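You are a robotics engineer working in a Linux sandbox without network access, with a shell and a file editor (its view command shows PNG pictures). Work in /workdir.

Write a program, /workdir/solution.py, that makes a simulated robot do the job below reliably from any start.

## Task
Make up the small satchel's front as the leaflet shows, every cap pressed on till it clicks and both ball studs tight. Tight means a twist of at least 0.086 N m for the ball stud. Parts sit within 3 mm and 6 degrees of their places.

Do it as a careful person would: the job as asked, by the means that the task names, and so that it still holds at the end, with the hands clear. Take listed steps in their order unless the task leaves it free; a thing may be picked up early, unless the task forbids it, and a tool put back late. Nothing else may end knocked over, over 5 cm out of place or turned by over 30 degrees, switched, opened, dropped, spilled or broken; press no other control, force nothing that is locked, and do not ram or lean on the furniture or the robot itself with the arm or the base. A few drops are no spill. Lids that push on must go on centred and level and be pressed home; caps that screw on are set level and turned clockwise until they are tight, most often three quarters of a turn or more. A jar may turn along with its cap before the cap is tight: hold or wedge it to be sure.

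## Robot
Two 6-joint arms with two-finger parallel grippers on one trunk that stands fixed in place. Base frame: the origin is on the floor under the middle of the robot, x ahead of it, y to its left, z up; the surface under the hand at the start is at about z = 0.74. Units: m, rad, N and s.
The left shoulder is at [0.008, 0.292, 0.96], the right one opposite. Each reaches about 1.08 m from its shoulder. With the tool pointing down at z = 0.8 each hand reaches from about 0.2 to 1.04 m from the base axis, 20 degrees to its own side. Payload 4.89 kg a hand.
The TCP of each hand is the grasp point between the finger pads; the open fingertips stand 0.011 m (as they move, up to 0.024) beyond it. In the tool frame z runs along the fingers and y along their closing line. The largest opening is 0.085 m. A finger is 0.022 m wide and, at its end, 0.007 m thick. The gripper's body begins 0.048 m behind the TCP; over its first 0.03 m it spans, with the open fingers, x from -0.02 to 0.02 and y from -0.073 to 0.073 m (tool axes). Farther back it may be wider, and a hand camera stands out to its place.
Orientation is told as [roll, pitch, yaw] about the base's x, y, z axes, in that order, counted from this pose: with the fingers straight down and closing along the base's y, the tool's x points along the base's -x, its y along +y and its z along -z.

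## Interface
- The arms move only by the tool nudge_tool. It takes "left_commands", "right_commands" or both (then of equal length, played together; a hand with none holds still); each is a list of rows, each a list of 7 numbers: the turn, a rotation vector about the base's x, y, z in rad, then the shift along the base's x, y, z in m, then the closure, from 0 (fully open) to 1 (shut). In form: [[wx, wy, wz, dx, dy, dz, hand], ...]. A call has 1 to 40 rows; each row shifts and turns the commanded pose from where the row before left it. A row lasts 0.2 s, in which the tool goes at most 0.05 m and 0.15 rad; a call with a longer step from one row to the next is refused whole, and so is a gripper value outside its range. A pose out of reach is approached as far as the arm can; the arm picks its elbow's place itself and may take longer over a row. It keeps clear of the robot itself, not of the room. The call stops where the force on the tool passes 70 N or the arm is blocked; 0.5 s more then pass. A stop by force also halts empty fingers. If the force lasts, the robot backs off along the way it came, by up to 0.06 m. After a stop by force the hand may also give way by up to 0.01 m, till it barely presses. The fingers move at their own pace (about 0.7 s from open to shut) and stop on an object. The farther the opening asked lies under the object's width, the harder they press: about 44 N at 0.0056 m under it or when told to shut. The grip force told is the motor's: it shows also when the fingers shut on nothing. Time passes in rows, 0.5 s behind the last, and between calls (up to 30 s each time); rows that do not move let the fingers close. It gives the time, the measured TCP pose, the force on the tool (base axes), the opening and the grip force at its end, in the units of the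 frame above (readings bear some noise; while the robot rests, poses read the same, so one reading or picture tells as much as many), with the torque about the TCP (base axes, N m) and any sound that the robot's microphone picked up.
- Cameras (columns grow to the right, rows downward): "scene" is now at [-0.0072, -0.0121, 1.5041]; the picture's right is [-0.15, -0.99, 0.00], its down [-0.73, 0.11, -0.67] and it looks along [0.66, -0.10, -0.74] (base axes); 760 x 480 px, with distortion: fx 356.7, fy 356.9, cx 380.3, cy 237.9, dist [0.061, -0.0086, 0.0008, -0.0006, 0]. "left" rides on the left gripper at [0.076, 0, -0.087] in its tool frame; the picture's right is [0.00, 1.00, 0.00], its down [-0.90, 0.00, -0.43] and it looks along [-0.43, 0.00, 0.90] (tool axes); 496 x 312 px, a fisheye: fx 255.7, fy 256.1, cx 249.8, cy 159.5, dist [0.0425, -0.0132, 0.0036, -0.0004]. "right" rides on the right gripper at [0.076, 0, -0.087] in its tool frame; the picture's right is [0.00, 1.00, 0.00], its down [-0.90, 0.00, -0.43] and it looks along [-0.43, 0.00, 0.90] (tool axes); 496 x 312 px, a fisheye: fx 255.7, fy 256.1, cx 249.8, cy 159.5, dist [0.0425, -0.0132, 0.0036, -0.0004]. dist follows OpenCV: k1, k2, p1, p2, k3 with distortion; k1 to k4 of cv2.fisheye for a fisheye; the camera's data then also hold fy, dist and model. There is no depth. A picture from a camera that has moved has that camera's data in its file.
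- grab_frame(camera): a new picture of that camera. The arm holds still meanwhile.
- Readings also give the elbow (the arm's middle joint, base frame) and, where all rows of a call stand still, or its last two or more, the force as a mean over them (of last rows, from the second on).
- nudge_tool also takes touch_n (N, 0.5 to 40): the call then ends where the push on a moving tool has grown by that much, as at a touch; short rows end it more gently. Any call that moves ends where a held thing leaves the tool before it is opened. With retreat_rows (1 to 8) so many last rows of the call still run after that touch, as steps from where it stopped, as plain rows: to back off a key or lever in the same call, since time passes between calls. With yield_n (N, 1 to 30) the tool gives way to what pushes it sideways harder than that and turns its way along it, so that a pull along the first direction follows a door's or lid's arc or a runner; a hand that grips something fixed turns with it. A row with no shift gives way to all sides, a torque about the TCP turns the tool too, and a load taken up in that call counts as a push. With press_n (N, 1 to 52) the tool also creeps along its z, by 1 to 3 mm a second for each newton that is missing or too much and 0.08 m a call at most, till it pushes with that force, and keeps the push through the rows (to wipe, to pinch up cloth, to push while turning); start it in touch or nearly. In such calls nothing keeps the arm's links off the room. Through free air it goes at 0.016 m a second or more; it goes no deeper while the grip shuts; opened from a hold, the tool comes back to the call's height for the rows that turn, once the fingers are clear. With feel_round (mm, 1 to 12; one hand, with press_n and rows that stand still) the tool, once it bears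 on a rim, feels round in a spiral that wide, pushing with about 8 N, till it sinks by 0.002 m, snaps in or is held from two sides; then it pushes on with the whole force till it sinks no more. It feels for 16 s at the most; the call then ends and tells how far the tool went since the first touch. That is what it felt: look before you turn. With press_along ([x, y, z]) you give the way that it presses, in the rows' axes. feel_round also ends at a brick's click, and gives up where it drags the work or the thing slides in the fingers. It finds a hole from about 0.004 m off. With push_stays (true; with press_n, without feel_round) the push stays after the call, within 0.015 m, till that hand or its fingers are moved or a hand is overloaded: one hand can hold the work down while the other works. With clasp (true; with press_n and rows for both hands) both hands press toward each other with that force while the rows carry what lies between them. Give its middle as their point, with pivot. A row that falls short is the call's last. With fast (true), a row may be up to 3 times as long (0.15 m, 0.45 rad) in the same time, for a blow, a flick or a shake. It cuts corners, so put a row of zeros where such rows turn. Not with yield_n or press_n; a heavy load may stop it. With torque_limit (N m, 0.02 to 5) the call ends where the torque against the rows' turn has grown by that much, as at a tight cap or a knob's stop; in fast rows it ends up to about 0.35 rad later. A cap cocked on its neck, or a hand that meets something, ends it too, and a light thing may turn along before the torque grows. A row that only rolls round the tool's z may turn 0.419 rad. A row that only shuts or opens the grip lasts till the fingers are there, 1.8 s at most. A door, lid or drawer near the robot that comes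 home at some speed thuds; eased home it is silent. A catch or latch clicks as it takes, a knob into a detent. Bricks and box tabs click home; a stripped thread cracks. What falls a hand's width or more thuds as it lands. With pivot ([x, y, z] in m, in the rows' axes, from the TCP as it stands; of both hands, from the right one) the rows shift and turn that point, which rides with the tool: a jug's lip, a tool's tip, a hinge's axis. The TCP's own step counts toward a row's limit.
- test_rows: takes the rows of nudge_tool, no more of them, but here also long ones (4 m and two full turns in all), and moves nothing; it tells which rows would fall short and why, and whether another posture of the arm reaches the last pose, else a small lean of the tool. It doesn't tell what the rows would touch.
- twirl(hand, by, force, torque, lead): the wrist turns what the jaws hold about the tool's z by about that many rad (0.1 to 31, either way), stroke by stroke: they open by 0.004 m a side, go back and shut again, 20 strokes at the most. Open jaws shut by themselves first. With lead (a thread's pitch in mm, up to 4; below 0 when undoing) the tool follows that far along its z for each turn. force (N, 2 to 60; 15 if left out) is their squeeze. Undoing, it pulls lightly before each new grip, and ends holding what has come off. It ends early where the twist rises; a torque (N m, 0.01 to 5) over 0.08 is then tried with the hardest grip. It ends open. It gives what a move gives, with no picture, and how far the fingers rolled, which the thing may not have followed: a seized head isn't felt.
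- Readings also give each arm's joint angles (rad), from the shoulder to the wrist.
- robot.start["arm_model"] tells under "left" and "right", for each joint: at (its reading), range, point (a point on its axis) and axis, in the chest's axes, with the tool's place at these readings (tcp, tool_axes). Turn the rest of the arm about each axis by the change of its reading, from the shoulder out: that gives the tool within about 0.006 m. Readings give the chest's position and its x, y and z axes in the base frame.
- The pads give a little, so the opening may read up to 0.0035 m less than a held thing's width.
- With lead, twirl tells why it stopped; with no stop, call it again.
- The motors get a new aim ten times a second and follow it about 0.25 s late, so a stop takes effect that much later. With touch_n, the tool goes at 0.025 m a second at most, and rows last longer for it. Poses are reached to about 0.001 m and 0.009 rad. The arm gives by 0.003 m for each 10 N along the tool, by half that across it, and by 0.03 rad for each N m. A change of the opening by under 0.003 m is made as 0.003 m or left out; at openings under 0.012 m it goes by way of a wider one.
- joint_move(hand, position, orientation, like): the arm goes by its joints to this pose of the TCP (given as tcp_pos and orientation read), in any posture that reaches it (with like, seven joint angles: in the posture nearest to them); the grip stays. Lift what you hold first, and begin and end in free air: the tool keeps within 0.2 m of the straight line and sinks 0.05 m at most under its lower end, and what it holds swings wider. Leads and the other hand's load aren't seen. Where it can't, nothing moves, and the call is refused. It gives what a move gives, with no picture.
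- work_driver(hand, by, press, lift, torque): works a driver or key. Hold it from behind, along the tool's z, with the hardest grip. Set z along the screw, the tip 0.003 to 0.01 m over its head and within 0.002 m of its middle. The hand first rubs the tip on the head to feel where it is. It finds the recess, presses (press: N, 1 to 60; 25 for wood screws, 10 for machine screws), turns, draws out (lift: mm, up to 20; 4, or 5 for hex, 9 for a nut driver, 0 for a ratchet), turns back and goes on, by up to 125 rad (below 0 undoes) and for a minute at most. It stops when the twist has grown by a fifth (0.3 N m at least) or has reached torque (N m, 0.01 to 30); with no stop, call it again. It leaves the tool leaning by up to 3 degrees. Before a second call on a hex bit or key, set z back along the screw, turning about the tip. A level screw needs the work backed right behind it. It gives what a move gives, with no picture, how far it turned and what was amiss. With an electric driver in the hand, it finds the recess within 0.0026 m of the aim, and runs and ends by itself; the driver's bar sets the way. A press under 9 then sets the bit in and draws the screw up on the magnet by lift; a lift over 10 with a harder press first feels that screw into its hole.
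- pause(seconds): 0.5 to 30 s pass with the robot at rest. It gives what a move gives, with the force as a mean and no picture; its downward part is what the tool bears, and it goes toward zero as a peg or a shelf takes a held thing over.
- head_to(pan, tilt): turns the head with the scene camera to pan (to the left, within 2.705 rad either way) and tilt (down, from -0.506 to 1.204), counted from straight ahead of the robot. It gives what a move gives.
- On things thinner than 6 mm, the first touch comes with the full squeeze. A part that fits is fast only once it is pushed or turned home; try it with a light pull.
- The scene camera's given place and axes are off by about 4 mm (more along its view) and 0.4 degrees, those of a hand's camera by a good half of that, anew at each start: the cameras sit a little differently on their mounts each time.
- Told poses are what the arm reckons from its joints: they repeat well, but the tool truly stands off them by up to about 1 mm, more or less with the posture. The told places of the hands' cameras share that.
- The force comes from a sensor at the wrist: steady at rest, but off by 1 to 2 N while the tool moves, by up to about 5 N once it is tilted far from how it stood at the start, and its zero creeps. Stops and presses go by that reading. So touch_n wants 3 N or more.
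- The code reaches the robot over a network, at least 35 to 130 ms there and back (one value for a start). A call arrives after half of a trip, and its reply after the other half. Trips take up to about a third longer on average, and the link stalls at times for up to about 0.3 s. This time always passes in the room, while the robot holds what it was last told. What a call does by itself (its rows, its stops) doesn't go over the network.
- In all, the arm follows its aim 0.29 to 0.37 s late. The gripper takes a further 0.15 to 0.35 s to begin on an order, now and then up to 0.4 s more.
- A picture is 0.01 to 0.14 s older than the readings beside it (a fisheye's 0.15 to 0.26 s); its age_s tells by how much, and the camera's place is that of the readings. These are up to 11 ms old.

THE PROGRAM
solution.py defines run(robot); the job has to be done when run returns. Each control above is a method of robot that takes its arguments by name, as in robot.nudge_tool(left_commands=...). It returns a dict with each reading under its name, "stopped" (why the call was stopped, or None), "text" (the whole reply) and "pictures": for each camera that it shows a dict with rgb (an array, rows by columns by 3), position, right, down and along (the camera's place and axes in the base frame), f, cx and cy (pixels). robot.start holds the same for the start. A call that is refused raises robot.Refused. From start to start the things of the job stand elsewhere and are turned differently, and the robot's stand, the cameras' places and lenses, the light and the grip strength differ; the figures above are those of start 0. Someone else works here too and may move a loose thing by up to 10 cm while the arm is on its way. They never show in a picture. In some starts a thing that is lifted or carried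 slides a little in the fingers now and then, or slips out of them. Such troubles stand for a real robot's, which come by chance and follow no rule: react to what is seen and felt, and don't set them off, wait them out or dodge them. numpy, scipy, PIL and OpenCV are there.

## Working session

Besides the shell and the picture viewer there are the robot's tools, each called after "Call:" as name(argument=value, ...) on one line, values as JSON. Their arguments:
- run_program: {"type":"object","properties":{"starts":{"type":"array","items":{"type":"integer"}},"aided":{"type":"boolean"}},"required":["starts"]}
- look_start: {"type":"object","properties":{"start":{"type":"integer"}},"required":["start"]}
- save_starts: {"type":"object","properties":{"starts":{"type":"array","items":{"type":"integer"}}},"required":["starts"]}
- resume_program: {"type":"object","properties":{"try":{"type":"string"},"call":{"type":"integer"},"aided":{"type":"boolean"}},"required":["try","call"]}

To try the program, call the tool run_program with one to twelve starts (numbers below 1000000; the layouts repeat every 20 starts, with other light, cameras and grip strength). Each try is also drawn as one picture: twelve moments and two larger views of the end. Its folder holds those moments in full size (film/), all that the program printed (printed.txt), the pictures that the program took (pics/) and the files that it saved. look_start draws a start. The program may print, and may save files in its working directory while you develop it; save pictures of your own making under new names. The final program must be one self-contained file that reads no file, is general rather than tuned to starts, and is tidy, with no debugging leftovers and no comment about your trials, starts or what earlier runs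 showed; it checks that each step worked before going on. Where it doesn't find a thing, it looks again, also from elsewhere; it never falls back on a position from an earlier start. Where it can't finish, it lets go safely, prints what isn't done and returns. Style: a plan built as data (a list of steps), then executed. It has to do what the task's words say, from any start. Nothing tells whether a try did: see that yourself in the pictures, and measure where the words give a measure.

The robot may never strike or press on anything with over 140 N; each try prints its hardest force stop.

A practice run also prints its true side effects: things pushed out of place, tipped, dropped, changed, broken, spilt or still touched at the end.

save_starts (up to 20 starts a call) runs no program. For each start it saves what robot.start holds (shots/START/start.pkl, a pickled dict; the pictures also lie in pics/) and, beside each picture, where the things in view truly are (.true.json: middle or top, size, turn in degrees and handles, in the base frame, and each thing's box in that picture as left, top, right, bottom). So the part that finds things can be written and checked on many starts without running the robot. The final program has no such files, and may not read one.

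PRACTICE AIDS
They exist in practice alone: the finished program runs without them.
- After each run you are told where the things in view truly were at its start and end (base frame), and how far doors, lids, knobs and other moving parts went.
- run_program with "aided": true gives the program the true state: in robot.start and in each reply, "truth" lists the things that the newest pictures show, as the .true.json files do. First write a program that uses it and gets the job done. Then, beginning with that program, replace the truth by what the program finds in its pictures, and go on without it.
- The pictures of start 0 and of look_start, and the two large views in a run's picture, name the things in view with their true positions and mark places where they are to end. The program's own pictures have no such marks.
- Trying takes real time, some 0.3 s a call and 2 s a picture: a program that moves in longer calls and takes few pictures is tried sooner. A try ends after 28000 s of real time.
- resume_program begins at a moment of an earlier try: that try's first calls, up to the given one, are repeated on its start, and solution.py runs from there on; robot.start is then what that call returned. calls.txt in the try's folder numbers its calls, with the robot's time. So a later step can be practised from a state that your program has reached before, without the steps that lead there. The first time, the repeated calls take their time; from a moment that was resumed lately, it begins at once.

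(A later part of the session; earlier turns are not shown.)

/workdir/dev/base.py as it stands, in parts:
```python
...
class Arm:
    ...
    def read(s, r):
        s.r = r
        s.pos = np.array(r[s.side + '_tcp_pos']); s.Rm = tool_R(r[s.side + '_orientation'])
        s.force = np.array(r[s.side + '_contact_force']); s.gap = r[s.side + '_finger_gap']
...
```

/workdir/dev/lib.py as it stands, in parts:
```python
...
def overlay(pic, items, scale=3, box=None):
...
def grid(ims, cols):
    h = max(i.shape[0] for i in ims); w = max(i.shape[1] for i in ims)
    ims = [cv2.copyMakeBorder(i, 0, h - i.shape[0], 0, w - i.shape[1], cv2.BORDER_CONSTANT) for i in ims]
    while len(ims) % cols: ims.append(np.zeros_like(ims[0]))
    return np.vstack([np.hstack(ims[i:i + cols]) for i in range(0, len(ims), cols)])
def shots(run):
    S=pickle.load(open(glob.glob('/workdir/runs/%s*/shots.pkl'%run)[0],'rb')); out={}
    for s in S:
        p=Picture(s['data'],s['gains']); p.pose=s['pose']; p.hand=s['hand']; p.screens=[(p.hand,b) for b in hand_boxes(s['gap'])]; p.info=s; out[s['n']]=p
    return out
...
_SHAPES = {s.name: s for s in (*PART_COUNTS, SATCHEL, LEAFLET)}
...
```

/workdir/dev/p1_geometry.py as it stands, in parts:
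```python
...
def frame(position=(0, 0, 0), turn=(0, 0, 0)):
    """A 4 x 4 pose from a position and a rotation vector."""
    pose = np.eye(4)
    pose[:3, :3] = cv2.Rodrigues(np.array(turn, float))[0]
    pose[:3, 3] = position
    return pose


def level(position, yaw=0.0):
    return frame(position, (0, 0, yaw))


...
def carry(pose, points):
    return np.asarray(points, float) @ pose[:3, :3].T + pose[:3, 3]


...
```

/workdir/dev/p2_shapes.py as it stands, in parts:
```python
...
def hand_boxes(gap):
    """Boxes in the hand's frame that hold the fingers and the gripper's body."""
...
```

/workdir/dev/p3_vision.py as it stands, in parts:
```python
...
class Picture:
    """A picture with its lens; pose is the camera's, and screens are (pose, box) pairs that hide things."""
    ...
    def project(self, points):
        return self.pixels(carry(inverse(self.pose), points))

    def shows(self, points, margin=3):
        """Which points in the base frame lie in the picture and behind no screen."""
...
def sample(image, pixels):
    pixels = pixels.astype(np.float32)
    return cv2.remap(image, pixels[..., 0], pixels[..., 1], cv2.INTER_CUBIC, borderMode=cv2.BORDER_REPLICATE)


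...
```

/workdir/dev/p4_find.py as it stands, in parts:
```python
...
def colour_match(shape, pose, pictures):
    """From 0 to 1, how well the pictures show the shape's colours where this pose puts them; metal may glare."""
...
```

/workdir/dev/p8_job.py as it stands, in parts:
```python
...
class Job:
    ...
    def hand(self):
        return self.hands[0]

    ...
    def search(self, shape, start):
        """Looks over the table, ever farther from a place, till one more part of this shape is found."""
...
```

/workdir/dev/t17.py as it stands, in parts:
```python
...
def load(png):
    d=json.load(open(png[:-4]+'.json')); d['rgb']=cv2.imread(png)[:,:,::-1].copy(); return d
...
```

```bash
cd /workdir; grep -B6 -A4 "passed its limit" runs/021_start107/log.txt runs/022_start118/log.txt | cut -c1-220; echo; grep -n -B1 -A3 "held.* s0\.[23]" runs/032_*/log.txt | cut -c1-200; echo; grep -n -A12 "held ball stud" runs/032_*/log.txt | grep "held\|feel" | cut -c1-170
```

```text
runs/021_start107/log.txt-          ring tab(779.4 107.3 746.1 y-128.9 t168.9) s0.71
runs/021_start107/log.txt-            true ring tab [754. 292. 759.]
runs/021_start107/log.txt-            true ring tab [788. 100. 747.]
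runs/021_start107/log.txt-[  85  183.9 p26]  =choose Drag left ring tab(779.4 107.3 746.1 y-128.9 t168.9) s0.71 c0.2 hand(782.4 105.0 773.4 y44.8 t0.0) way [28.39 28.18  0.  ] cpu 56
runs/021_start107/log.txt-[  85  183.9 p26]  drag Drag left ring tab(779.4 107.3 746.1 y-128.9 t168.9) s0.71 c0.2 hand(782.4 105.0 773.4 y44.8 t0.0) way [28.39 28.18  0.  ]
runs/021_start107/log.txt-[  88  195.2 p26]   =feel 10.9 xy [ 0.2  -0.09] F[-0.8 -0.2  1.6] ()
runs/021_start107/log.txt:[  89  198.6 p26]      > nudge_tool [] stopped in row 14 (left hand): the force on the tool passed its limit at 70 N (the readings are from after the stop); the commanded pose is now the me {}
runs/021_start107/log.txt-[  90  199.9 p26]   inspect ring tab(807.8 135.4 746.1 y-128.9 t168.9) s0.71
runs/021_start107/log.txt-[  96  206.8 p29]    =strays cpu 59
runs/021_start107/log.txt-          ring tab(790.8 115.8 740.0 y-130.5 t180.0) s0.74
runs/021_start107/log.txt-            true ring tab [754. 292. 759.]
--
runs/022_start118/log.txt-[ 175  481.8 p56]   =check_satchel False (602.7 -157.8 782.0 y-9.6 t0.0)
runs/022_start118/log.txt-[ 175  481.8 p56]   refind_satchel
runs/022_start118/log.txt-[ 183  494.9 p60]    judged in check_load pocket panel(621.8 -198.4 806.5 y-9.3 t0.5) s0.77 col 1.00 d [-0.03 -0.02  0.16 -1.45 -0.93 -0.04]
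runs/022_start118/log.txt-[ 183  494.9 p60]    judged in check_load pocket panel(621.8 -198.4 806.7 y-9.3 t0.7) s0.77 col 1.00 d [ 0.02 -0.02  0.37 -3.24 -3.96 -0.2 ]
runs/022_start118/log.txt-[ 183  494.9 p60]   =check_load gap 53.9 grip 17 load (69.8 -0.1 -15.5 y-0.1 t0.4)
runs/022_start118/log.txt-[ 183  494.9 p60]   =check_satchel True (628.2 -157.1 782.0 y-9.1 t0.0)
runs/022_start118/log.txt:[ 185  500.3 p60]       > nudge_tool [] stopped in row 12 (right hand): the force on the tool passed its limit at 70 N (the readings are from after the stop); the commanded pose is now the m {}
runs/022_start118/log.txt-[ 185  500.3 p60]   =feel 1.2 xy [0.32 0.5 ] F[-0.3 -0.2  0.2] (4,)
runs/022_start118/log.txt-[ 186  501.6 p60]  =set_gap asked 59.9 gap 60.3 grip 0 F[-0.5  0.   0.2]
runs/022_start118/log.txt-[ 187  503.1 p60]  confirm lay the pocket panel at (0, -40.1) mm
runs/022_start118/log.txt-[ 188  503.1 p61]   =check_satchel True (627.9 -157.5 782.0 y-9.2 t0.0)

runs/032_start70/log.txt-114-[ 113  227.6 p29]  put_on press the nose cap at (0, 27) mm (0.0 27.0 8.0 y150.0 t0.0)
runs/032_start70/log.txt:115:[ 115  231.0 p30]    held nose cap(6.7 0.0 -24.8 y60.2 t6.1) s0.28 d [ 0.72 -0.05 -0.   -0.    0.    0.  ]
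runs/032_start70/log.txt-116-[ 115  231.0 p30]   =check_load gap 12.5 grip 25 load (6.7 0.0 -24.8 y60.2 t6.1)
runs/032_start70/log.txt-117-[ 115  231.0 p30]   =check_satchel True (635.8 -38.6 782.0 y-91.1 t0.0)
runs/032_start70/log.txt-118-[ 122  242.5 p30]   =feel 2.5 xy [ 0.64 -0.21] F[ 0.3 -0.1  1.6] (4,)
--
runs/032_start71/log.txt-258-[ 288  527.9 p55]  put_on press the rivet cap at (54.1, 48.1) mm (54.1 48.1 8.0 y30.0 t0.0)
runs/032_start71/log.txt:259:[ 290  531.0 p56]    held rivet cap(6.8 -0.0 -25.0 y-59.7 t11.8) s0.37 d [ 0.25 -0.01  0.    0.   -0.    0.  ]
runs/032_start71/log.txt-260-[ 290  531.0 p56]   =check_load gap 14.0 grip 16 load (6.8 -0.0 -25.0 y-59.7 t11.8)
runs/032_start71/log.txt-261-[ 290  531.0 p56]   =check_satchel True (726.5 -44.1 782.0 y-96.2 t0.0)
runs/032_start71/log.txt-262-[ 293  536.2 p56]   =feel 2.9 xy [0.15 0.43] F[ 0.2 -0.7 -1. ] (4,)
--
runs/032_start72/log.txt-296-[ 306  565.7 p65]  put_on press the rivet cap at (89.2, 48.1) mm (89.2 48.1 8.0 y15.0 t0.0)
runs/032_start72/log.txt:297:[ 308  569.1 p66]    held rivet cap(-3.4 -0.0 -25.1 y-60.1 t5.9) s0.38 d [ 2.32 -0.4   0.    0.   -0.    0.  ]
runs/032_start72/log.txt-298-[ 308  569.1 p66]   !! check_load Trouble the rivet cap is not in the fingers as it was
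runs/032_start72/log.txt-299-[ 308  569.1 p66]  !! put_on Trouble the rivet cap is not in the fingers as it was
runs/032_start72/log.txt-300-[ 308  569.1 p66]  set_down (497.5 -49.5 740.6 y-60.0 t0.0)
--
runs/032_start79/log.txt-99-[ 112  228.0 p26]  put_on lay the cat badge at (0, 44.5) mm (-0.0 44.5 8.0 y0.0 t0.0)
runs/032_start79/log.txt:100:[ 115  232.5 p27]    held cat badge(-1.6 0.0 -16.0 y-90.4 t0.2) s0.27 d [ 0.02 -0.05 -0.08  0.78 -1.52 -0.73]
runs/032_start79/log.txt-101-[ 115  232.5 p27]   =check_load gap 54.0 grip 17 load (-1.6 0.0 -16.0 y-90.4 t0.2)
runs/032_start79/log.txt-102-[ 115  232.5 p27]   =check_satchel True (740.9 -49.2 782.0 y-82.4 t0.0)
runs/032_start79/log.txt-103-[ 122  244.5 p27]   =feel 1.9 xy [0.09 0.07] F[-0.2  0.1  0.8] (4,)
--
runs/032_start79/log.txt-114-[ 133  265.3 p29]  put_on press the nose cap at (0, 27) mm (0.0 27.0 8.0 y180.0 t0.0)
runs/032_start79/log.txt:115:[ 135  269.3 p30]    held nose cap(5.0 -0.0 -25.2 y90.2 t6.0) s0.26 d [-0.3  -0.15 -0.01  0.    0.   -0.  ]
runs/032_start79/log.txt-116-[ 135  269.3 p30]   =check_load gap 12.4 grip 21 load (5.0 -0.0 -25.2 y90.2 t6.0)
runs/032_start79/log.txt-117-[ 135  269.3 p30]   =check_satchel True (742.4 -49.4 782.0 y-82.4 t0.0)
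runs/032_start79/log.txt-118-[ 138  274.9 p30]   =feel 2.2 xy [ 0.18 -0.08] F[0.  0.2 1.4] (4,)
--
runs/032_start79/log.txt-168-[ 190  354.8 p38]  put_on lay the closing strap at (-54.1, -2) mm (-54.1 -2.0 8.0 y-0.0 t0.0)
runs/032_start79/log.txt:169:[ 193  359.3 p39]    held closing strap(-2.6 -0.0 -19.9 y-90.0 t0.5) s0.35 d [-0.11  0.48 -0.03 -0.13 -3.31  2.74]
runs/032_start79/log.txt-170-[ 193  359.3 p39]   =check_load gap 18.8 grip 18 load (-2.6 -0.0 -19.9 y-90.0 t0.5)
runs/032_start79/log.txt-171-[ 193  359.3 p39]   =check_satchel True (742.7 -49.4 782.0 y-82.4 t0.0)
runs/032_start79/log.txt-172-[ 200  371.5 p39]   =feel 1.2 xy [-0.32 -0.06] F[-0.2  0.   2.8] (4,)

runs/032_start70/log.txt:348:[ 358  625.8 p80]    held ball stud(0.6 -0.0 -26.9 y-89.9 t0.3) s0.56 d [ 0.38  0.25 -0.01  0.   -0.    0.  ]
runs/032_start70/log.txt-351-[ 360  629.5 p80]   =feel 4.6 xy [-0.12  0.07] F[-0.5 -0.4  1. ] (4,)
runs/032_start70/log.txt:369:[ 391  835.7 p83]    held ball stud(-4.6 -0.0 -26.3 y-149.7 t0.4) s0.54 d [0.05 0.31 0.01 0.   0.   0.  ]
runs/032_start70/log.txt-372-[ 398  847.0 p83]   =feel 5.1 xy [ 0.36 -0.58] F[ 1.1  0.  -2.7] (4,)
runs/032_start71/log.txt:379:[ 429  774.5 p86]    held ball stud(-0.4 -0.0 -26.0 y-90.0 t0.4) s0.52 d [-0.2  0.2 -0.  -0.  -0.   0. ]
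runs/032_start71/log.txt-382-[ 431  778.3 p86]   =feel 5.0 xy [-0.34 -0.32] F[-0.7  0.1 -0.7] (4,)
runs/032_start71/log.txt:422:[ 502 1114.6 p97]    held ball stud(-0.2 -0.0 -27.4 y-90.4 t0.5) s0.50 d [ 0.01 -0.13 -0.    0.   -0.    0.  ]
runs/032_start71/log.txt-425-[ 509 1125.6 p97]   =feel 4.8 xy [-0.12 -0.47] F[-0.1  0.6 -0.5] (4,)
runs/032_start72/log.txt:366:[ 386  699.5 p86]    held ball stud(0.5 0.0 -26.8 y-89.9 t0.0) s0.58 d [ 0.04  0.63 -0.01  0.   -0.    0.  ]
runs/032_start72/log.txt-369-[ 391  707.9 p86]   =feel 4.5 xy [-0.18 -0.21] F[0.1 0.1 1.1] (4,)
runs/032_start72/log.txt:387:[ 442  944.1 p89]    held ball stud(-0.2 -0.0 -26.9 y-90.0 t0.3) s0.58 d [ 0.22 -0.49 -0.01  0.   -0.   -0.  ]
runs/032_start72/log.txt-390-[ 449  955.6 p89]   =feel 4.5 xy [-0.   -0.28] F[ 0.2  0.6 -1.5] (4,)
runs/032_start73/log.txt:359:[ 399  737.9 p83]    held ball stud(-0.5 -0.0 -26.0 y-0.3 t0.4) s0.71 d [ 0.15 -0.3   0.02  0.    0.   -0.  ]
runs/032_start73/log.txt-362-[ 404  746.2 p83]   =feel 4.7 xy [-0.02 -0.29] F[0.4 0.1 0.3] (4,)
runs/032_start73/log.txt:402:[ 472 1026.8 p94]    held ball stud(0.7 -0.0 -27.1 y-0.0 t0.2) s0.71 d [ 0.17  0.21  0.02 -0.    0.    0.  ]
runs/032_start73/log.txt-405-[ 479 1038.2 p94]   =feel 4.9 xy [ 0.33 -0.64] F[-0.1  0.1  0.5] (4,)
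runs/032_start74/log.txt:344:[ 365  670.2 p79]    held ball stud(-1.2 0.1 -26.6 y-90.2 t0.1) s0.66 d [-1.3  -0.37  0.   -0.    0.   -0.  ]
runs/032_start74/log.txt-347-[ 369  676.9 p79]   =feel 10.6 xy [0.57 0.02] F[-0.9  0.1  0.6] (4,)
runs/032_start74/log.txt-348-[ 370  678.3 p79]   =feel 10.5 xy [0.17 0.22] F[-0.2  0.   1.5] (7,)
runs/032_start74/log.txt:350:[ 373  682.7 p80]     held ball stud(0.7 -0.0 -26.6 y-90.2 t0.1) s0.60 d [ 1.88 -0.06  0.02  0.    0.    0.  ]
runs/032_start74/log.txt-355-[ 376  689.0 p80]   =feel 4.2 xy [-0.62 -0.35] F[-0.9  0.1  1.4] ()
runs/032_start74/log.txt:366:[ 393  717.2 p85]    held ball stud(0.0 -0.0 -26.8 y-90.3 t0.4) s0.64 d [ 0.02  0.09 -0.01  0.   -0.    0.  ]
runs/032_start74/log.txt-369-[ 395  721.2 p85]   =feel 5.3 xy [-0.18 -0.03] F[-1.  -0.2  1.2] (4,)
runs/032_start74/log.txt:387:[ 435  977.8 p88]    held ball stud(8.5 -0.0 -27.7 y-45.3 t0.2) s0.60 d [ 0.43  0.09 -0.01 -0.   -0.    0.  ]
runs/032_start74/log.txt-390-[ 442  989.6 p88]   =feel 4.9 xy [ 0.01 -0.08] F[-0.9  0.1  0.9] (4,)
runs/032_start75/log.txt:374:[ 408  781.6 p93]    held ball stud(-0.8 -0.0 -26.9 y-89.7 t0.4) s0.62 d [-0.61  0.22  0.    0.    0.   -0.  ]
runs/032_start75/log.txt-377-[ 413  789.1 p93]   =feel 8.6 xy [ 0.32 -0.49] F[-0.2 -0.2  1.3] (4,)
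runs/032_start75/log.txt-378-[ 414  790.4 p93]   =feel 8.4 xy [0.52 0.11] F[-0.5  0.2  1.8] (7,)
runs/032_start75/log.txt:380:[ 417  794.7 p94]     held ball stud(-1.0 0.0 -26.9 y-89.7 t0.4) s0.66 d [-0.15  0.04 -0.01 -0.   -0.   -0.  ]
runs/032_start75/log.txt:382:[ 419  797.4 p95]     held ball stud(-0.9 0.0 -26.9 y-89.7 t0.4) s0.75 d [ 0.06 -0.01 -0.01 -0.   -0.   -0.  ]
runs/032_start75/log.txt:384:[ 421  800.0 p96]     held ball stud(-1.0 0.0 -26.9 y-89.7 t0.4) s0.70 d [-0.13  0.01 -0.01 -0.   -0.   -0.  ]
runs/032_start75/log.txt:386:[ 423  804.0 p97]     held ball stud(-0.9 -0.0 -26.9 y-89.7 t0.4) s0.63 d [ 0.15 -0.06 -0.   -0.   -0.    0.  ]
runs/032_start75/log.txt:388:[ 425  806.7 p98]     held ball stud(-0.8 0.0 -26.9 y-89.7 t0.4) s0.51 d [ 0.11  0.05  0.   -0.    0.    0.  ]
runs/032_start75/log.txt:390:[ 427  808.7 p99]    held ball stud(-0.8 0.0 -26.9 y-89.7 t0.4) s0.50 d [-0.07 -0.01  0.01 -0.    0.   -0.  ]
runs/032_start75/log.txt-393-[ 434  819.5 p99]   =feel 6.7 xy [-0.4  -0.07] F[0.1 0.3 0.3] (4,)
runs/032_start75/log.txt:411:[ 464 1056.3 p102]    held ball stud(-0.6 0.0 -26.4 y-89.9 t0.4) s0.55 d [-0.19  0.6  -0.01 -0.   -0.    0.  ]
runs/032_start75/log.txt-414-[ 466 1060.0 p102]   =feel 5.3 xy [0.08 0.06] F[-0.5 -0.1  0.4] (4,)
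runs/032_start76/log.txt:361:[ 391  704.1 p86]    held ball stud(-0.5 -0.0 -26.8 y-105.0 t0.3) s0.52 d [-0.1  -0.51  0.01 -0.    0.   -0.  ]
runs/032_start76/log.txt-364-[ 398  715.0 p86]   =feel 5.4 xy [-0.48 -0.37] F[ 0.3  0.5 -2. ] (4,)
runs/032_start76/log.txt:404:[ 480 1009.1 p97]    held ball stud(0.5 0.0 -26.5 y-90.3 t0.2) s0.60 d [ 0.66  0.08 -0.01  0.   -0.    0.  ]
runs/032_start76/log.txt-407-[ 487 1020.3 p97]   =feel 3.8 xy [-0.37 -0.19] F[-0.1  0.2  1.3] (4,)
runs/032_start77/log.txt:364:[ 386  721.7 p86]    held ball stud(0.4 0.0 -26.7 y-89.8 t0.3) s0.57 d [ 0.    0.23 -0.   -0.   -0.   -0.  ]
runs/032_start77/log.txt-367-[ 390  728.5 p86]   =feel 5.0 xy [-0.44 -0.14] F[ 0.7 -0.4  0.9] (4,)
runs/032_start77/log.txt:396:[ 451  986.6 p93]    held ball stud(-0.3 -0.0 -26.7 y-89.8 t0.3) s0.63 d [ 0.33  0.19 -0.01 -0.   -0.    0.  ]
runs/032_start77/log.txt-399-[ 457  996.3 p93]   =feel 4.7 xy [ 0.52 -0.12] F[-1.2  0.2  0.6] (4,)
runs/032_start78/log.txt:347:[ 355  633.2 p79]    held ball stud(0.5 -0.0 -27.0 y-15.3 t0.3) s0.54 d [ 0.33 -0.11  0.01  0.    0.    0.  ]
runs/032_start78/log.txt-350-[ 357  636.9 p79]   =feel 4.3 xy [-0.3   0.16] F[ 0.7  0.6 -1.1] (4,)
runs/032_start78/log.txt:368:[ 403  899.2 p82]    held ball stud(0.2 -0.0 -27.1 y-15.2 t0.3) s0.76 d [-0.06  0.09  0.01  0.    0.    0.  ]
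runs/032_start78/log.txt-371-[ 408  907.4 p82]   =feel 5.1 xy [0.32 0.1 ] F[-0.1  0.3 -0.3] (4,)
runs/032_start79/log.txt:345:[ 390  682.5 p79]    held ball stud(-1.0 0.0 -27.6 y-15.4 t0.2) s0.51 d [-1.07 -0.09 -0.01  0.   -0.    0.  ]
runs/032_start79/log.txt-348-[ 397  693.6 p79]   =feel 5.2 xy [0.29 0.42] F[-0.6  0.   0.2] (4,)
runs/032_start79/log.txt:388:[ 473 1004.3 p90]    held ball stud(-1.6 -0.1 -26.7 y-75.2 t0.3) s0.42 d [-1.44  0.74 -0.01  0.   -0.   -0.  ]
runs/032_start79/log.txt-391-[ 476 1009.0 p90]   =feel 11.2 xy [-0.23  0.11] F[0.  0.7 0.7] (4,)
runs/032_start79/log.txt-392-[ 477 1010.3 p90]   =feel 11.2 xy [-0.23  0.11] F[-0.2  0.4  0.7] (7,)
runs/032_start79/log.txt:394:[ 480 1014.5 p91]     held ball stud(-3.2 0.0 -26.7 y-75.2 t0.3) s0.58 d [-1.64  0.08  0.01 -0.    0.    0.  ]
runs/032_start79/log.txt-399-[ 483 1020.1 p91]   =feel 8.1 xy [ 0.6  -0.21] F[-0.1  0.2  0.9] ()
runs/032_start79/log.txt:410:[ 500 1046.2 p96]    held ball stud(0.3 0.0 -26.6 y-74.8 t0.3) s0.60 d [ 0.51  0.36  0.01  0.    0.   -0.  ]
runs/032_start79/log.txt-413-[ 502 1050.0 p96]   =feel 4.7 xy [0.15 0.31] F[-0.7  0.   1. ] (4,)
runs/032_start80/log.txt:346:[ 364  646.5 p79]    held ball stud(1.0 -0.0 -26.9 y-89.5 t0.4) s0.69 d [ 0.3  -0.51 -0.   -0.   -0.   -0.  ]
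runs/032_start80/log.txt-349-[ 366  650.2 p79]   =feel 4.9 xy [0.22 0.05] F[0.2 0.1 0. ] (4,)
runs/032_start80/log.txt:389:[ 444  938.1 p90]    held ball stud(-0.8 0.0 -26.0 y-90.1 t0.3) s0.65 d [-0.31  0.33 -0.   -0.   -0.    0.  ]
runs/032_start80/log.txt-392-[ 446  941.6 p90]   =feel 5.4 xy [0.09 0.  ] F[ 0.1  0.  -1.5] (4,)
runs/032_start81/log.txt:358:[ 385  722.0 p83]    held ball stud(-0.1 -0.0 -26.9 y165.2 t0.5) s0.69 d [-0.05 -0.46  0.   -0.    0.    0.  ]
runs/032_start81/log.txt-361-[ 392  733.2 p83]   =feel 5.2 xy [-0.25 -0.14] F[0.1 0.6 0.7] (4,)
runs/032_start81/log.txt:390:[ 449 1014.6 p90]    held ball stud(-0.4 -0.0 -26.6 y165.1 t0.0) s0.68 d [-0.06 -0.49  0.01  0.    0.   -0.  ]
runs/032_start81/log.txt-393-[ 451 1018.2 p90]   =feel 4.6 xy [-0.15  0.04] F[0.1 0.3 0.6] (4,)
```

```bash
cd /workdir; export OMP_NUM_THREADS=1 OPENBLAS_NUM_THREADS=1; cat > /tmp/t.py <<'P'
exec(open('/workdir/dev/lib.py').read())
import re
ims=[]
for run,n in (('032_start70',30),('032_start79',27),('032_start79',30),('032_start79',39),('032_start71',56),('032_start72',66),('032_start74',79),('032_start74',80)):
    p=shots(run)[n]; l=[x for x in open('runs/%s/log.txt'%run) if 'p%d]'%n in x and ' held ' in x][0]
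    m=re.search(r'held (.*)\((.*)\) s',l); v=[float(x.lstrip('yt')) for x in m[2].split()]; shape=_SHAPES[m[1]]
    T=p.hand@frame(np.array(v[:3])*1e-3); 
    if isinstance(shape,Plate): T=p.hand@level(np.array(v[:3])*1e-3,np.radians(v[3]))
    else: T=frame(T[:3,3])
    px=p.project(carry(T,shape.inner)); t=sample(p.tint,px[None])[0][p.shows(carry(T,shape.inner))]
    print(run,n,m[1],'col %.2f'%colour_match(shape,T,[p]),np.percentile(t[:,:2],[15,50,85],axis=0).T,shape.colour)
    ims.append(overlay(p,[(shape,T)],4,(110,90)) if isinstance(shape,Turned) else overlay(p,[(shape,T)],2,(220,180)))
cv2.imwrite('/tmp/a.png',grid(ims,4))
P
python3 /tmp/t.py
```

```text
032_start70 30 nose cap col 0.56 [[0.31 0.34 0.46]
 [0.   0.05 0.1 ]] ((0.16, 0.8), (0.03, 0.4))
032_start79 27 cat badge col 0.40 [[ 0.16  0.17  0.18]
 [-0.35 -0.33 -0.29]] ((-0.03, 0.18), (-0.35, -0.1))
032_start79 30 nose cap col 0.34 [[ 0.36  0.39  0.62]
 [-0.02  0.03  0.09]] ((0.16, 0.8), (0.03, 0.4))
032_start79 39 closing strap col 0.48 [[ 0.28  0.33  0.4 ]
 [-0.29 -0.2  -0.11]] ((0.17, 0.5), (-0.22, 0.02))
032_start71 56 rivet cap col 1.00 [[ 0.21  0.24  0.26]
 [-1.01 -0.87 -0.81]] ((0.03, 0.5), (-2.0, -0.42))
032_start72 66 rivet cap col 0.97 [[ 0.18  0.24  0.25]
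 [-0.96 -0.9  -0.68]] ((0.03, 0.5), (-2.0, -0.42))
032_start74 79 ball stud col 1.00 [[ 0.2   0.24  0.27]
 [-1.05 -0.91 -0.79]] ((0.03, 0.5), (-2.0, -0.42))
032_start74 80 ball stud col 0.97 [[ 0.14  0.23  0.26]
 [-0.98 -0.89 -0.65]] ((0.03, 0.5), (-2.0, -0.42))
```

View /tmp/a.png

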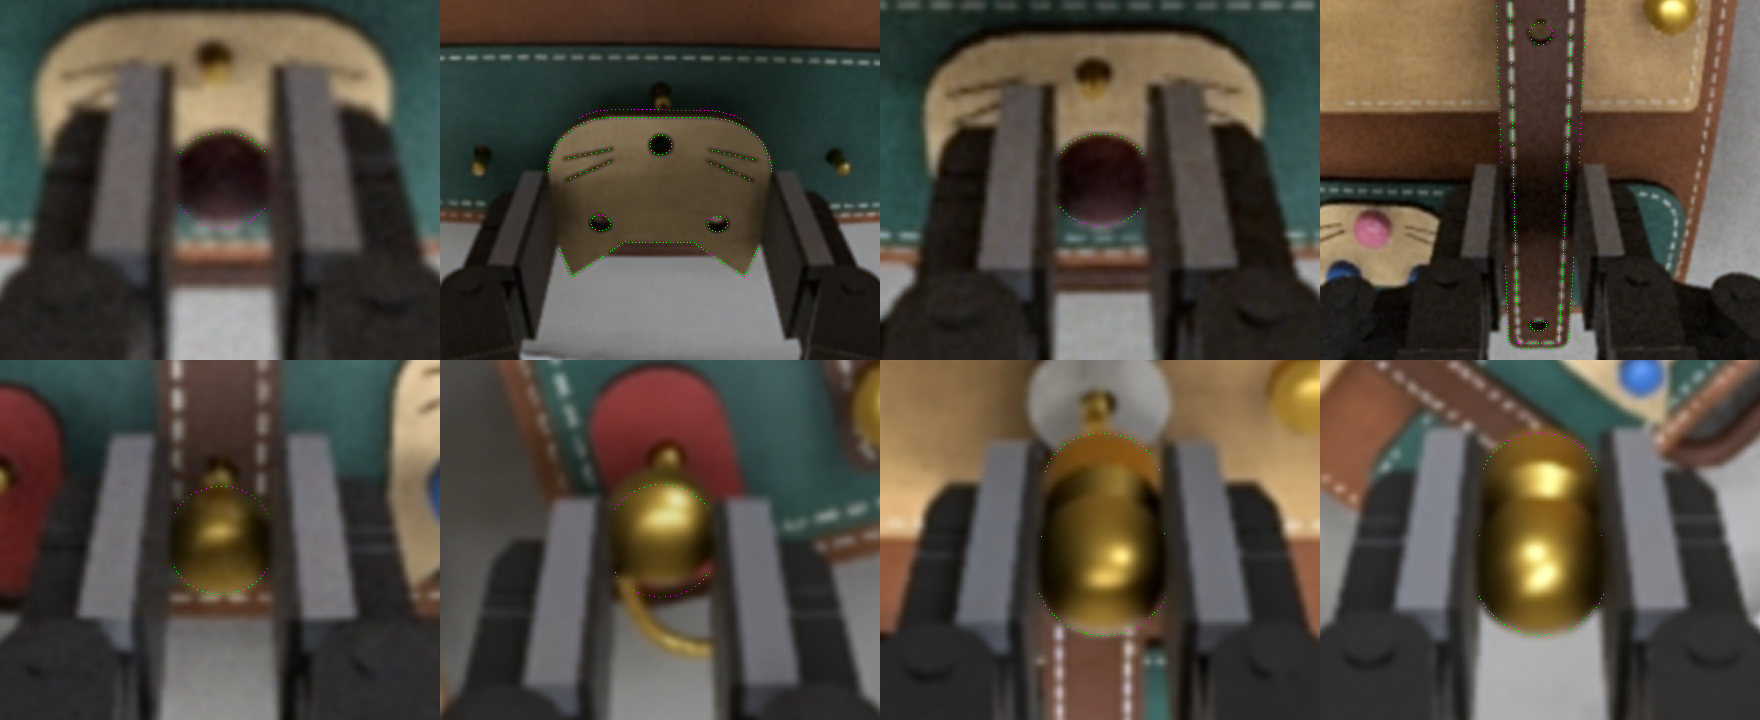

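```bash
cd /workdir; python3 - <<'P'
import re,glob,numpy as np,collections
D=collections.defaultdict(list)
for f in sorted(glob.glob('runs/032_*/log.txt')+glob.glob('runs/030_*/log.txt')+glob.glob('runs/029_*/log.txt')):
    for l in open(f):
        m=re.search(r'judged in (spotted|confirm) (.*)\(.* s([\d.]+) col ([\d.]+)',l)
        if m: D[m[1],m[2]].append((float(m[3]),float(m[4])))
        m=re.search(r'square sees (.*)\(.* s([\d.]+)',l)
        if m: D['square',m[1]].append((float(m[2]),1))
        m=re.match(r' {10}([a-z ]+)\(.* s([\d.]+)',l)
        if m and m[1]!='true': D['found',m[1]].append((float(m[2]),1))
for k,v in sorted(D.items()):
    v=np.array(v); print(k,len(v),'score',np.sort(v[:,0])[:5],'col',np.sort(v[:,1])[:4])
P
grep -c "inspect" runs/032_*/log.txt | tr '\n' ' '; for f in runs/032_*/log.txt; do awk '/======/{exit} /inspect/{print FILENAME, $0; getline; getline; print}' $f; done | cut -c1-200; grep -n "feel 9.1" -B6 -A14 runs/032_*/log.txt | cut -c1-200
```

```text
('confirm', 'ball stud') 69 score [0.43 0.49 0.52 0.53 0.53] col [0.88 0.96 0.98 0.98]
('confirm', 'cat badge') 36 score [0.43 0.47 0.49 0.56 0.57] col [0.54 0.55 0.61 0.69]
('confirm', 'closing strap') 72 score [0.35 0.37 0.38 0.39 0.44] col [0.46 0.46 0.5  0.5 ]
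('confirm', 'eye cap') 72 score [0.75 0.77 0.79 0.79 0.81] col [1. 1. 1. 1.]
('confirm', 'flap panel') 35 score [0.72 0.72 0.74 0.75 0.76] col [0.98 0.98 0.98 0.98]
('confirm', 'nose cap') 36 score [0.55 0.62 0.63 0.66 0.67] col [1. 1. 1. 1.]
('confirm', 'pocket panel') 35 score [0.74 0.77 0.78 0.79 0.79] col [0.98 0.98 0.98 0.99]
('confirm', 'ring tab') 72 score [0.47 0.48 0.53 0.53 0.59] col [0.83 0.85 0.85 0.86]
('confirm', 'rivet cap') 214 score [0.41 0.44 0.46 0.46 0.47] col [0.96 0.96 0.96 0.98]
('confirm', 'silver concho') 70 score [0.53 0.55 0.55 0.55 0.55] col [0.97 0.98 0.98 0.99]
('found', 'ball stud') 215 score [0.34 0.35 0.36 0.37 0.37] col [1. 1. 1. 1.]
('found', 'cat badge') 48 score [0.25 0.26 0.48 0.48 0.5 ] col [1. 1. 1. 1.]
('found', 'closing strap') 72 score [0.41 0.41 0.42 0.43 0.44] col [1. 1. 1. 1.]
('found', 'eye cap') 81 score [0.25 0.26 0.26 0.26 0.26] col [1. 1. 1. 1.]
('found', 'flap panel') 48 score [0.12 0.14 0.53 0.53 0.54] col [1. 1. 1. 1.]
('found', 'nose cap') 43 score [0.47 0.52 0.53 0.54 0.56] col [1. 1. 1. 1.]
('found', 'pocket panel') 83 score [0.12 0.25 0.25 0.26 0.26] col [1. 1. 1. 1.]
('found', 'ring tab') 85 score [0.2  0.29 0.31 0.32 0.33] col [1. 1. 1. 1.]
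('found', 'rivet cap') 290 score [0.12 0.14 0.14 0.14 0.14] col [1. 1. 1. 1.]
('found', 'silver concho') 75 score [0.25 0.27 0.28 0.53 0.53] col [1. 1. 1. 1.]
('spotted', 'ball stud') 136 score [0.   0.35 0.46 0.47 0.5 ] col [0.   0.85 0.86 0.88]
('spotted', 'cat badge') 41 score [0.53 0.57 0.59 0.6  0.63] col [0.7  0.74 0.79 0.81]
('spotted', 'closing strap') 72 score [0.32 0.39 0.4  0.4  0.41] col [0.42 0.49 0.51 0.52]
('spotted', 'eye cap') 72 score [0.76 0.77 0.78 0.79 0.79] col [1. 1. 1. 1.]
('spotted', 'flap panel') 40 score [0.74 0.76 0.78 0.79 0.8 ] col [1. 1. 1. 1.]
('spotted', 'nose cap') 41 score [0.26 0.5  0.68 0.68 0.68] col [0.38 1.   1.   1.  ]
('spotted', 'pocket panel') 38 score [0.64 0.64 0.64 0.66 0.67] col [0.92 0.99 1.   1.  ]
('spotted', 'ring tab') 76 score [0.66 0.68 0.7  0.72 0.72] col [0.96 0.98 1.   1.  ]
('spotted', 'rivet cap') 229 score [0.   0.05 0.12 0.2  0.44] col [0.   0.08 0.2  0.96]
('spotted', 'silver concho') 70 score [0.52 0.52 0.54 0.56 0.56] col [0.99 1.   1.   1.  ]
('square', 'ring tab') 140 score [0.42 0.42 0.43 0.44 0.44] col [1. 1. 1. 1.]
runs/032_start70/log.txt:2 runs/032_start71/log.txt:5 runs/032_start72/log.txt:3 runs/032_start73/log.txt:5 runs/032_start74/log.txt:3 runs/032_start75/log.txt:4 runs/032_start76/log.txt:5 runs/032_start77/log.txt:4 runs/032_start78/log.txt:2 runs/032_start79/log.txt:5 runs/032_start80/log.txt:4 runs/032_start81/log.txt:4 runs/032_start71/log.txt-205-[ 231  428.4 p46]    held ring tab(-5.8 -0.2 -19.8 y-90.4 t0.5) s0.44 d [-0.37 -0.23  0.16  1.48 -4.66 -8.58]
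runs/032_start71/log.txt-206-[ 231  428.4 p46]   =check_load gap 19.9 grip 19 load (-5.8 -0.2 -19.8 y-90.4 t0.5)
runs/032_start71/log.txt-207-[ 231  428.4 p46]   =check_satchel True (725.6 -46.1 782.0 y-96.4 t0.0)
runs/032_start71/log.txt-208-[ 233  429.8 p47]    held ring tab(-5.9 -0.1 -19.7 y-90.7 t0.6) s0.46 d [-0.08  0.03  0.09  1.22 -1.59 -4.11]
runs/032_start71/log.txt-209-[ 233  429.8 p47]   =check_load gap 19.9 grip 20 load (-5.9 -0.1 -19.7 y-90.7 t0.6)
runs/032_start71/log.txt-210-[ 233  429.8 p47]   =check_satchel True (725.7 -46.2 782.0 y-96.4 t0.0)
runs/032_start71/log.txt:211:[ 240  440.9 p47]   =feel 9.1 xy [0.93 0.3 ] F[-0.4 -0.5  0.4] (4,)
runs/032_start71/log.txt-212-[ 241  442.8 p47]   =feel 1.6 xy [-0.47 -0.3 ] F[-0.1  0.5  4.3] (7,)
runs/032_start71/log.txt-213-[ 242  444.6 p47]  =set_gap asked 25.9 gap 25.9 grip 0 F[ 0.3 -0.4  0.5]
runs/032_start71/log.txt-214-[ 243  446.1 p47]  confirm lay the ring tab at (-89.2, 48.1) mm
runs/032_start71/log.txt-215-[ 244  446.1 p48]   =check_satchel True (725.7 -46.2 782.0 y-96.5 t0.0)
runs/032_start71/log.txt-216-[ 244  446.1 p48]   judged in confirm ring tab(782.7 36.9 791.2 y-96.0 t0.9) s0.70 col 1.00 d [ -0.87  -0.14   1.17  -2.18 -15.66   7.46]
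runs/032_start71/log.txt-217-[ 244  446.1 p48]  ====== 11 lay the ring tab at (89.2, 48.1) mm cpu 77 real 891
runs/032_start71/log.txt-218-[ 244  446.1 p48]  =choose Move left ring tab(830.6 306.2 761.0 y-87.3 t0.0) s0.67 c2.4 hand(836.1 306.5 780.4 y2.7 t0.0) -> (769.0 -140.8 809.4 y-6.5 t0.0) final cpu 77
runs/032_start71/log.txt-219-[ 244  446.1 p48]  pick Move left ring tab(830.6 306.2 761.0 y-87.3 t0.0) s0.67 c2.4 hand(836.1 306.5 780.4 y2.7 t0.0) -> (769.0 -140.8 809.4 y-6.5 t0.0) final
runs/032_start71/log.txt-220-[ 246  448.9 p49]   judged in spotted ring tab(830.4 306.0 761.2 y-87.8 t0.0) s0.78 col 1.00 d [-0.15 -0.24  0.2   0.   -0.   -8.31]
runs/032_start71/log.txt-221-[ 248  452.4 p49]   =feel 0.4 xy [-0.02  0.27] F[ 0.3 -0.7  1.3] (4,)
runs/032_start71/log.txt-222-[ 249  453.8 p49]   =set_gap asked 15.5 gap 19.9 grip 18 F[ 0.4 -0.7  1.3]
runs/032_start71/log.txt-223-[ 250  455.3 p49]  put_on lay the ring tab at (89.2, 48.1) mm (89.2 48.1 8.0 y0.0 t0.0)
runs/032_start71/log.txt-224-[ 253  460.7 p50]    held ring tab(-5.7 0.1 -19.8 y-89.6 t0.6) s0.41 d [-0.25  0.21  0.16 -2.2  -6.62  8.82]
runs/032_start71/log.txt-225-[ 253  460.7 p50]   =check_load gap 19.9 grip 19 load (-5.7 0.1 -19.8 y-89.6 t0.6)
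```

```bash
cd /workdir; export OMP_NUM_THREADS=1 OPENBLAS_NUM_THREADS=1; cat > dev/t31.py <<'P'
exec(open('/workdir/dev/lib.py').read())
import re,collections
D=collections.defaultdict(list)
for f in sorted(glob.glob('runs/032_*/log.txt')+glob.glob('runs/030_*/log.txt')+glob.glob('runs/029_*/log.txt')):
    S={s['n']:s for s in pickle.load(open(f.replace('log.txt','shots.pkl'),'rb'))}
    for l in open(f):
        m=re.search(r'p(\d+)\].*judged in (spotted|confirm|check_load) (.*)\((.*)\) s([\d.]+) col',l)
        if not m or m[3] not in ('closing strap','cat badge','nose cap','pocket panel','ring tab'): continue
        v=[float(x.lstrip('yt')) for x in m[4].split()]
        if v[4]>10: continue
        s=S[int(m[1])]; p=Picture(s['data'],s['gains']); p.pose=s['pose']; p.screens=[(s['hand'],b) for b in hand_boxes(s['gap'])]
        shape=_SHAPES[m[3]]; T=level(np.array(v[:3])*1e-3,np.radians(v[3])); pts=carry(T,shape.inner); ok=p.shows(pts)
        if ok.sum()<3: continue
        t=sample(p.tint,p.project(pts)[None])[0][ok]
        D[m[3],m[2]].append(np.percentile((t[:,:2]+t[:,2:])/2,[20,50,80],axis=0).T.ravel())
for k,v in sorted(D.items()):
    v=np.array(v); print(k,len(v),_SHAPES[k[0]].colour,'\n   RG p20 min %.2f med %s p80 max %.2f'%(v[:,0].min(),np.percentile(v[:,1],[0,50,100]),v[:,2].max()),'  BG p20 min %.2f med %s p80 max %.2f'%(v[:,3].min(),np.percentile(v[:,4],[0,50,100]),v[:,5].max()))
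P
python3 dev/t31.py
```

```text
('cat badge', 'check_load') 84 ((-0.03, 0.18), (-0.35, -0.1)) 
   RG p20 min 0.12 med [0.12 0.15 0.17] p80 max 0.17   BG p20 min -0.33 med [-0.32 -0.28 -0.26] p80 max -0.22
('cat badge', 'confirm') 36 ((-0.03, 0.18), (-0.35, -0.1)) 
   RG p20 min 0.10 med [0.12 0.13 0.17] p80 max 0.18   BG p20 min -0.33 med [-0.31 -0.28 -0.23] p80 max -0.21
('cat badge', 'spotted') 41 ((-0.03, 0.18), (-0.35, -0.1)) 
   RG p20 min 0.01 med [0.11 0.13 0.15] p80 max 0.18   BG p20 min -0.33 med [-0.32 -0.26 -0.23] p80 max -0.21
('closing strap', 'check_load') 96 ((0.17, 0.5), (-0.22, 0.02)) 
   RG p20 min 0.24 med [0.27 0.32 0.35] p80 max 0.38   BG p20 min -0.26 med [-0.19 -0.15 -0.11] p80 max -0.08
('closing strap', 'confirm') 72 ((0.17, 0.5), (-0.22, 0.02)) 
   RG p20 min 0.25 med [0.28 0.33 0.38] p80 max 0.44   BG p20 min -0.35 med [-0.2  -0.15 -0.09] p80 max -0.08
('closing strap', 'spotted') 72 ((0.17, 0.5), (-0.22, 0.02)) 
   RG p20 min 0.26 med [0.3  0.33 0.39] p80 max 0.43   BG p20 min -0.27 med [-0.22 -0.16 -0.13] p80 max -0.09
('nose cap', 'check_load') 52 ((0.16, 0.8), (0.03, 0.4)) 
   RG p20 min 0.28 med [0.36 0.43 0.48] p80 max 0.52   BG p20 min 0.02 med [0.04 0.12 0.19] p80 max 0.21
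('nose cap', 'confirm') 36 ((0.16, 0.8), (0.03, 0.4)) 
   RG p20 min 0.37 med [0.45 0.5  0.56] p80 max 0.58   BG p20 min 0.10 med [0.11 0.17 0.19] p80 max 0.20
('nose cap', 'spotted') 38 ((0.16, 0.8), (0.03, 0.4)) 
   RG p20 min 0.37 med [0.46 0.49 0.52] p80 max 0.54   BG p20 min 0.11 med [0.12 0.18 0.2 ] p80 max 0.21
('pocket panel', 'check_load') 48 ((0.08, 0.32), (-0.47, -0.18)) 
   RG p20 min 0.17 med [0.19 0.2  0.22] p80 max 0.24   BG p20 min -0.41 med [-0.38 -0.34 -0.33] p80 max -0.30
('pocket panel', 'confirm') 35 ((0.08, 0.32), (-0.47, -0.18)) 
   RG p20 min 0.15 med [0.18 0.2  0.21] p80 max 0.24   BG p20 min -0.40 med [-0.37 -0.34 -0.31] p80 max -0.29
('pocket panel', 'spotted') 37 ((0.08, 0.32), (-0.47, -0.18)) 
   RG p20 min 0.10 med [0.18 0.19 0.21] p80 max 0.23   BG p20 min -0.38 med [-0.36 -0.33 -0.3 ] p80 max -0.26
('ring tab', 'check_load') 106 ((0.55, 1.4), (-0.25, 0.25)) 
   RG p20 min 0.06 med [0.65 0.81 0.88] p80 max 0.91   BG p20 min -0.21 med [-0.15 -0.09 -0.  ] p80 max 0.02
('ring tab', 'confirm') 72 ((0.55, 1.4), (-0.25, 0.25)) 
   RG p20 min 0.70 med [0.72 0.88 1.06] p80 max 1.10   BG p20 min -0.16 med [-0.15 -0.07  0.02] p80 max 0.03
('ring tab', 'spotted') 75 ((0.55, 1.4), (-0.25, 0.25)) 
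   RG p20 min 0.75 med [0.77 0.89 1.07] p80 max 1.13   BG p20 min -0.15 med [-0.12 -0.06  0.01] p80 max 0.02
```

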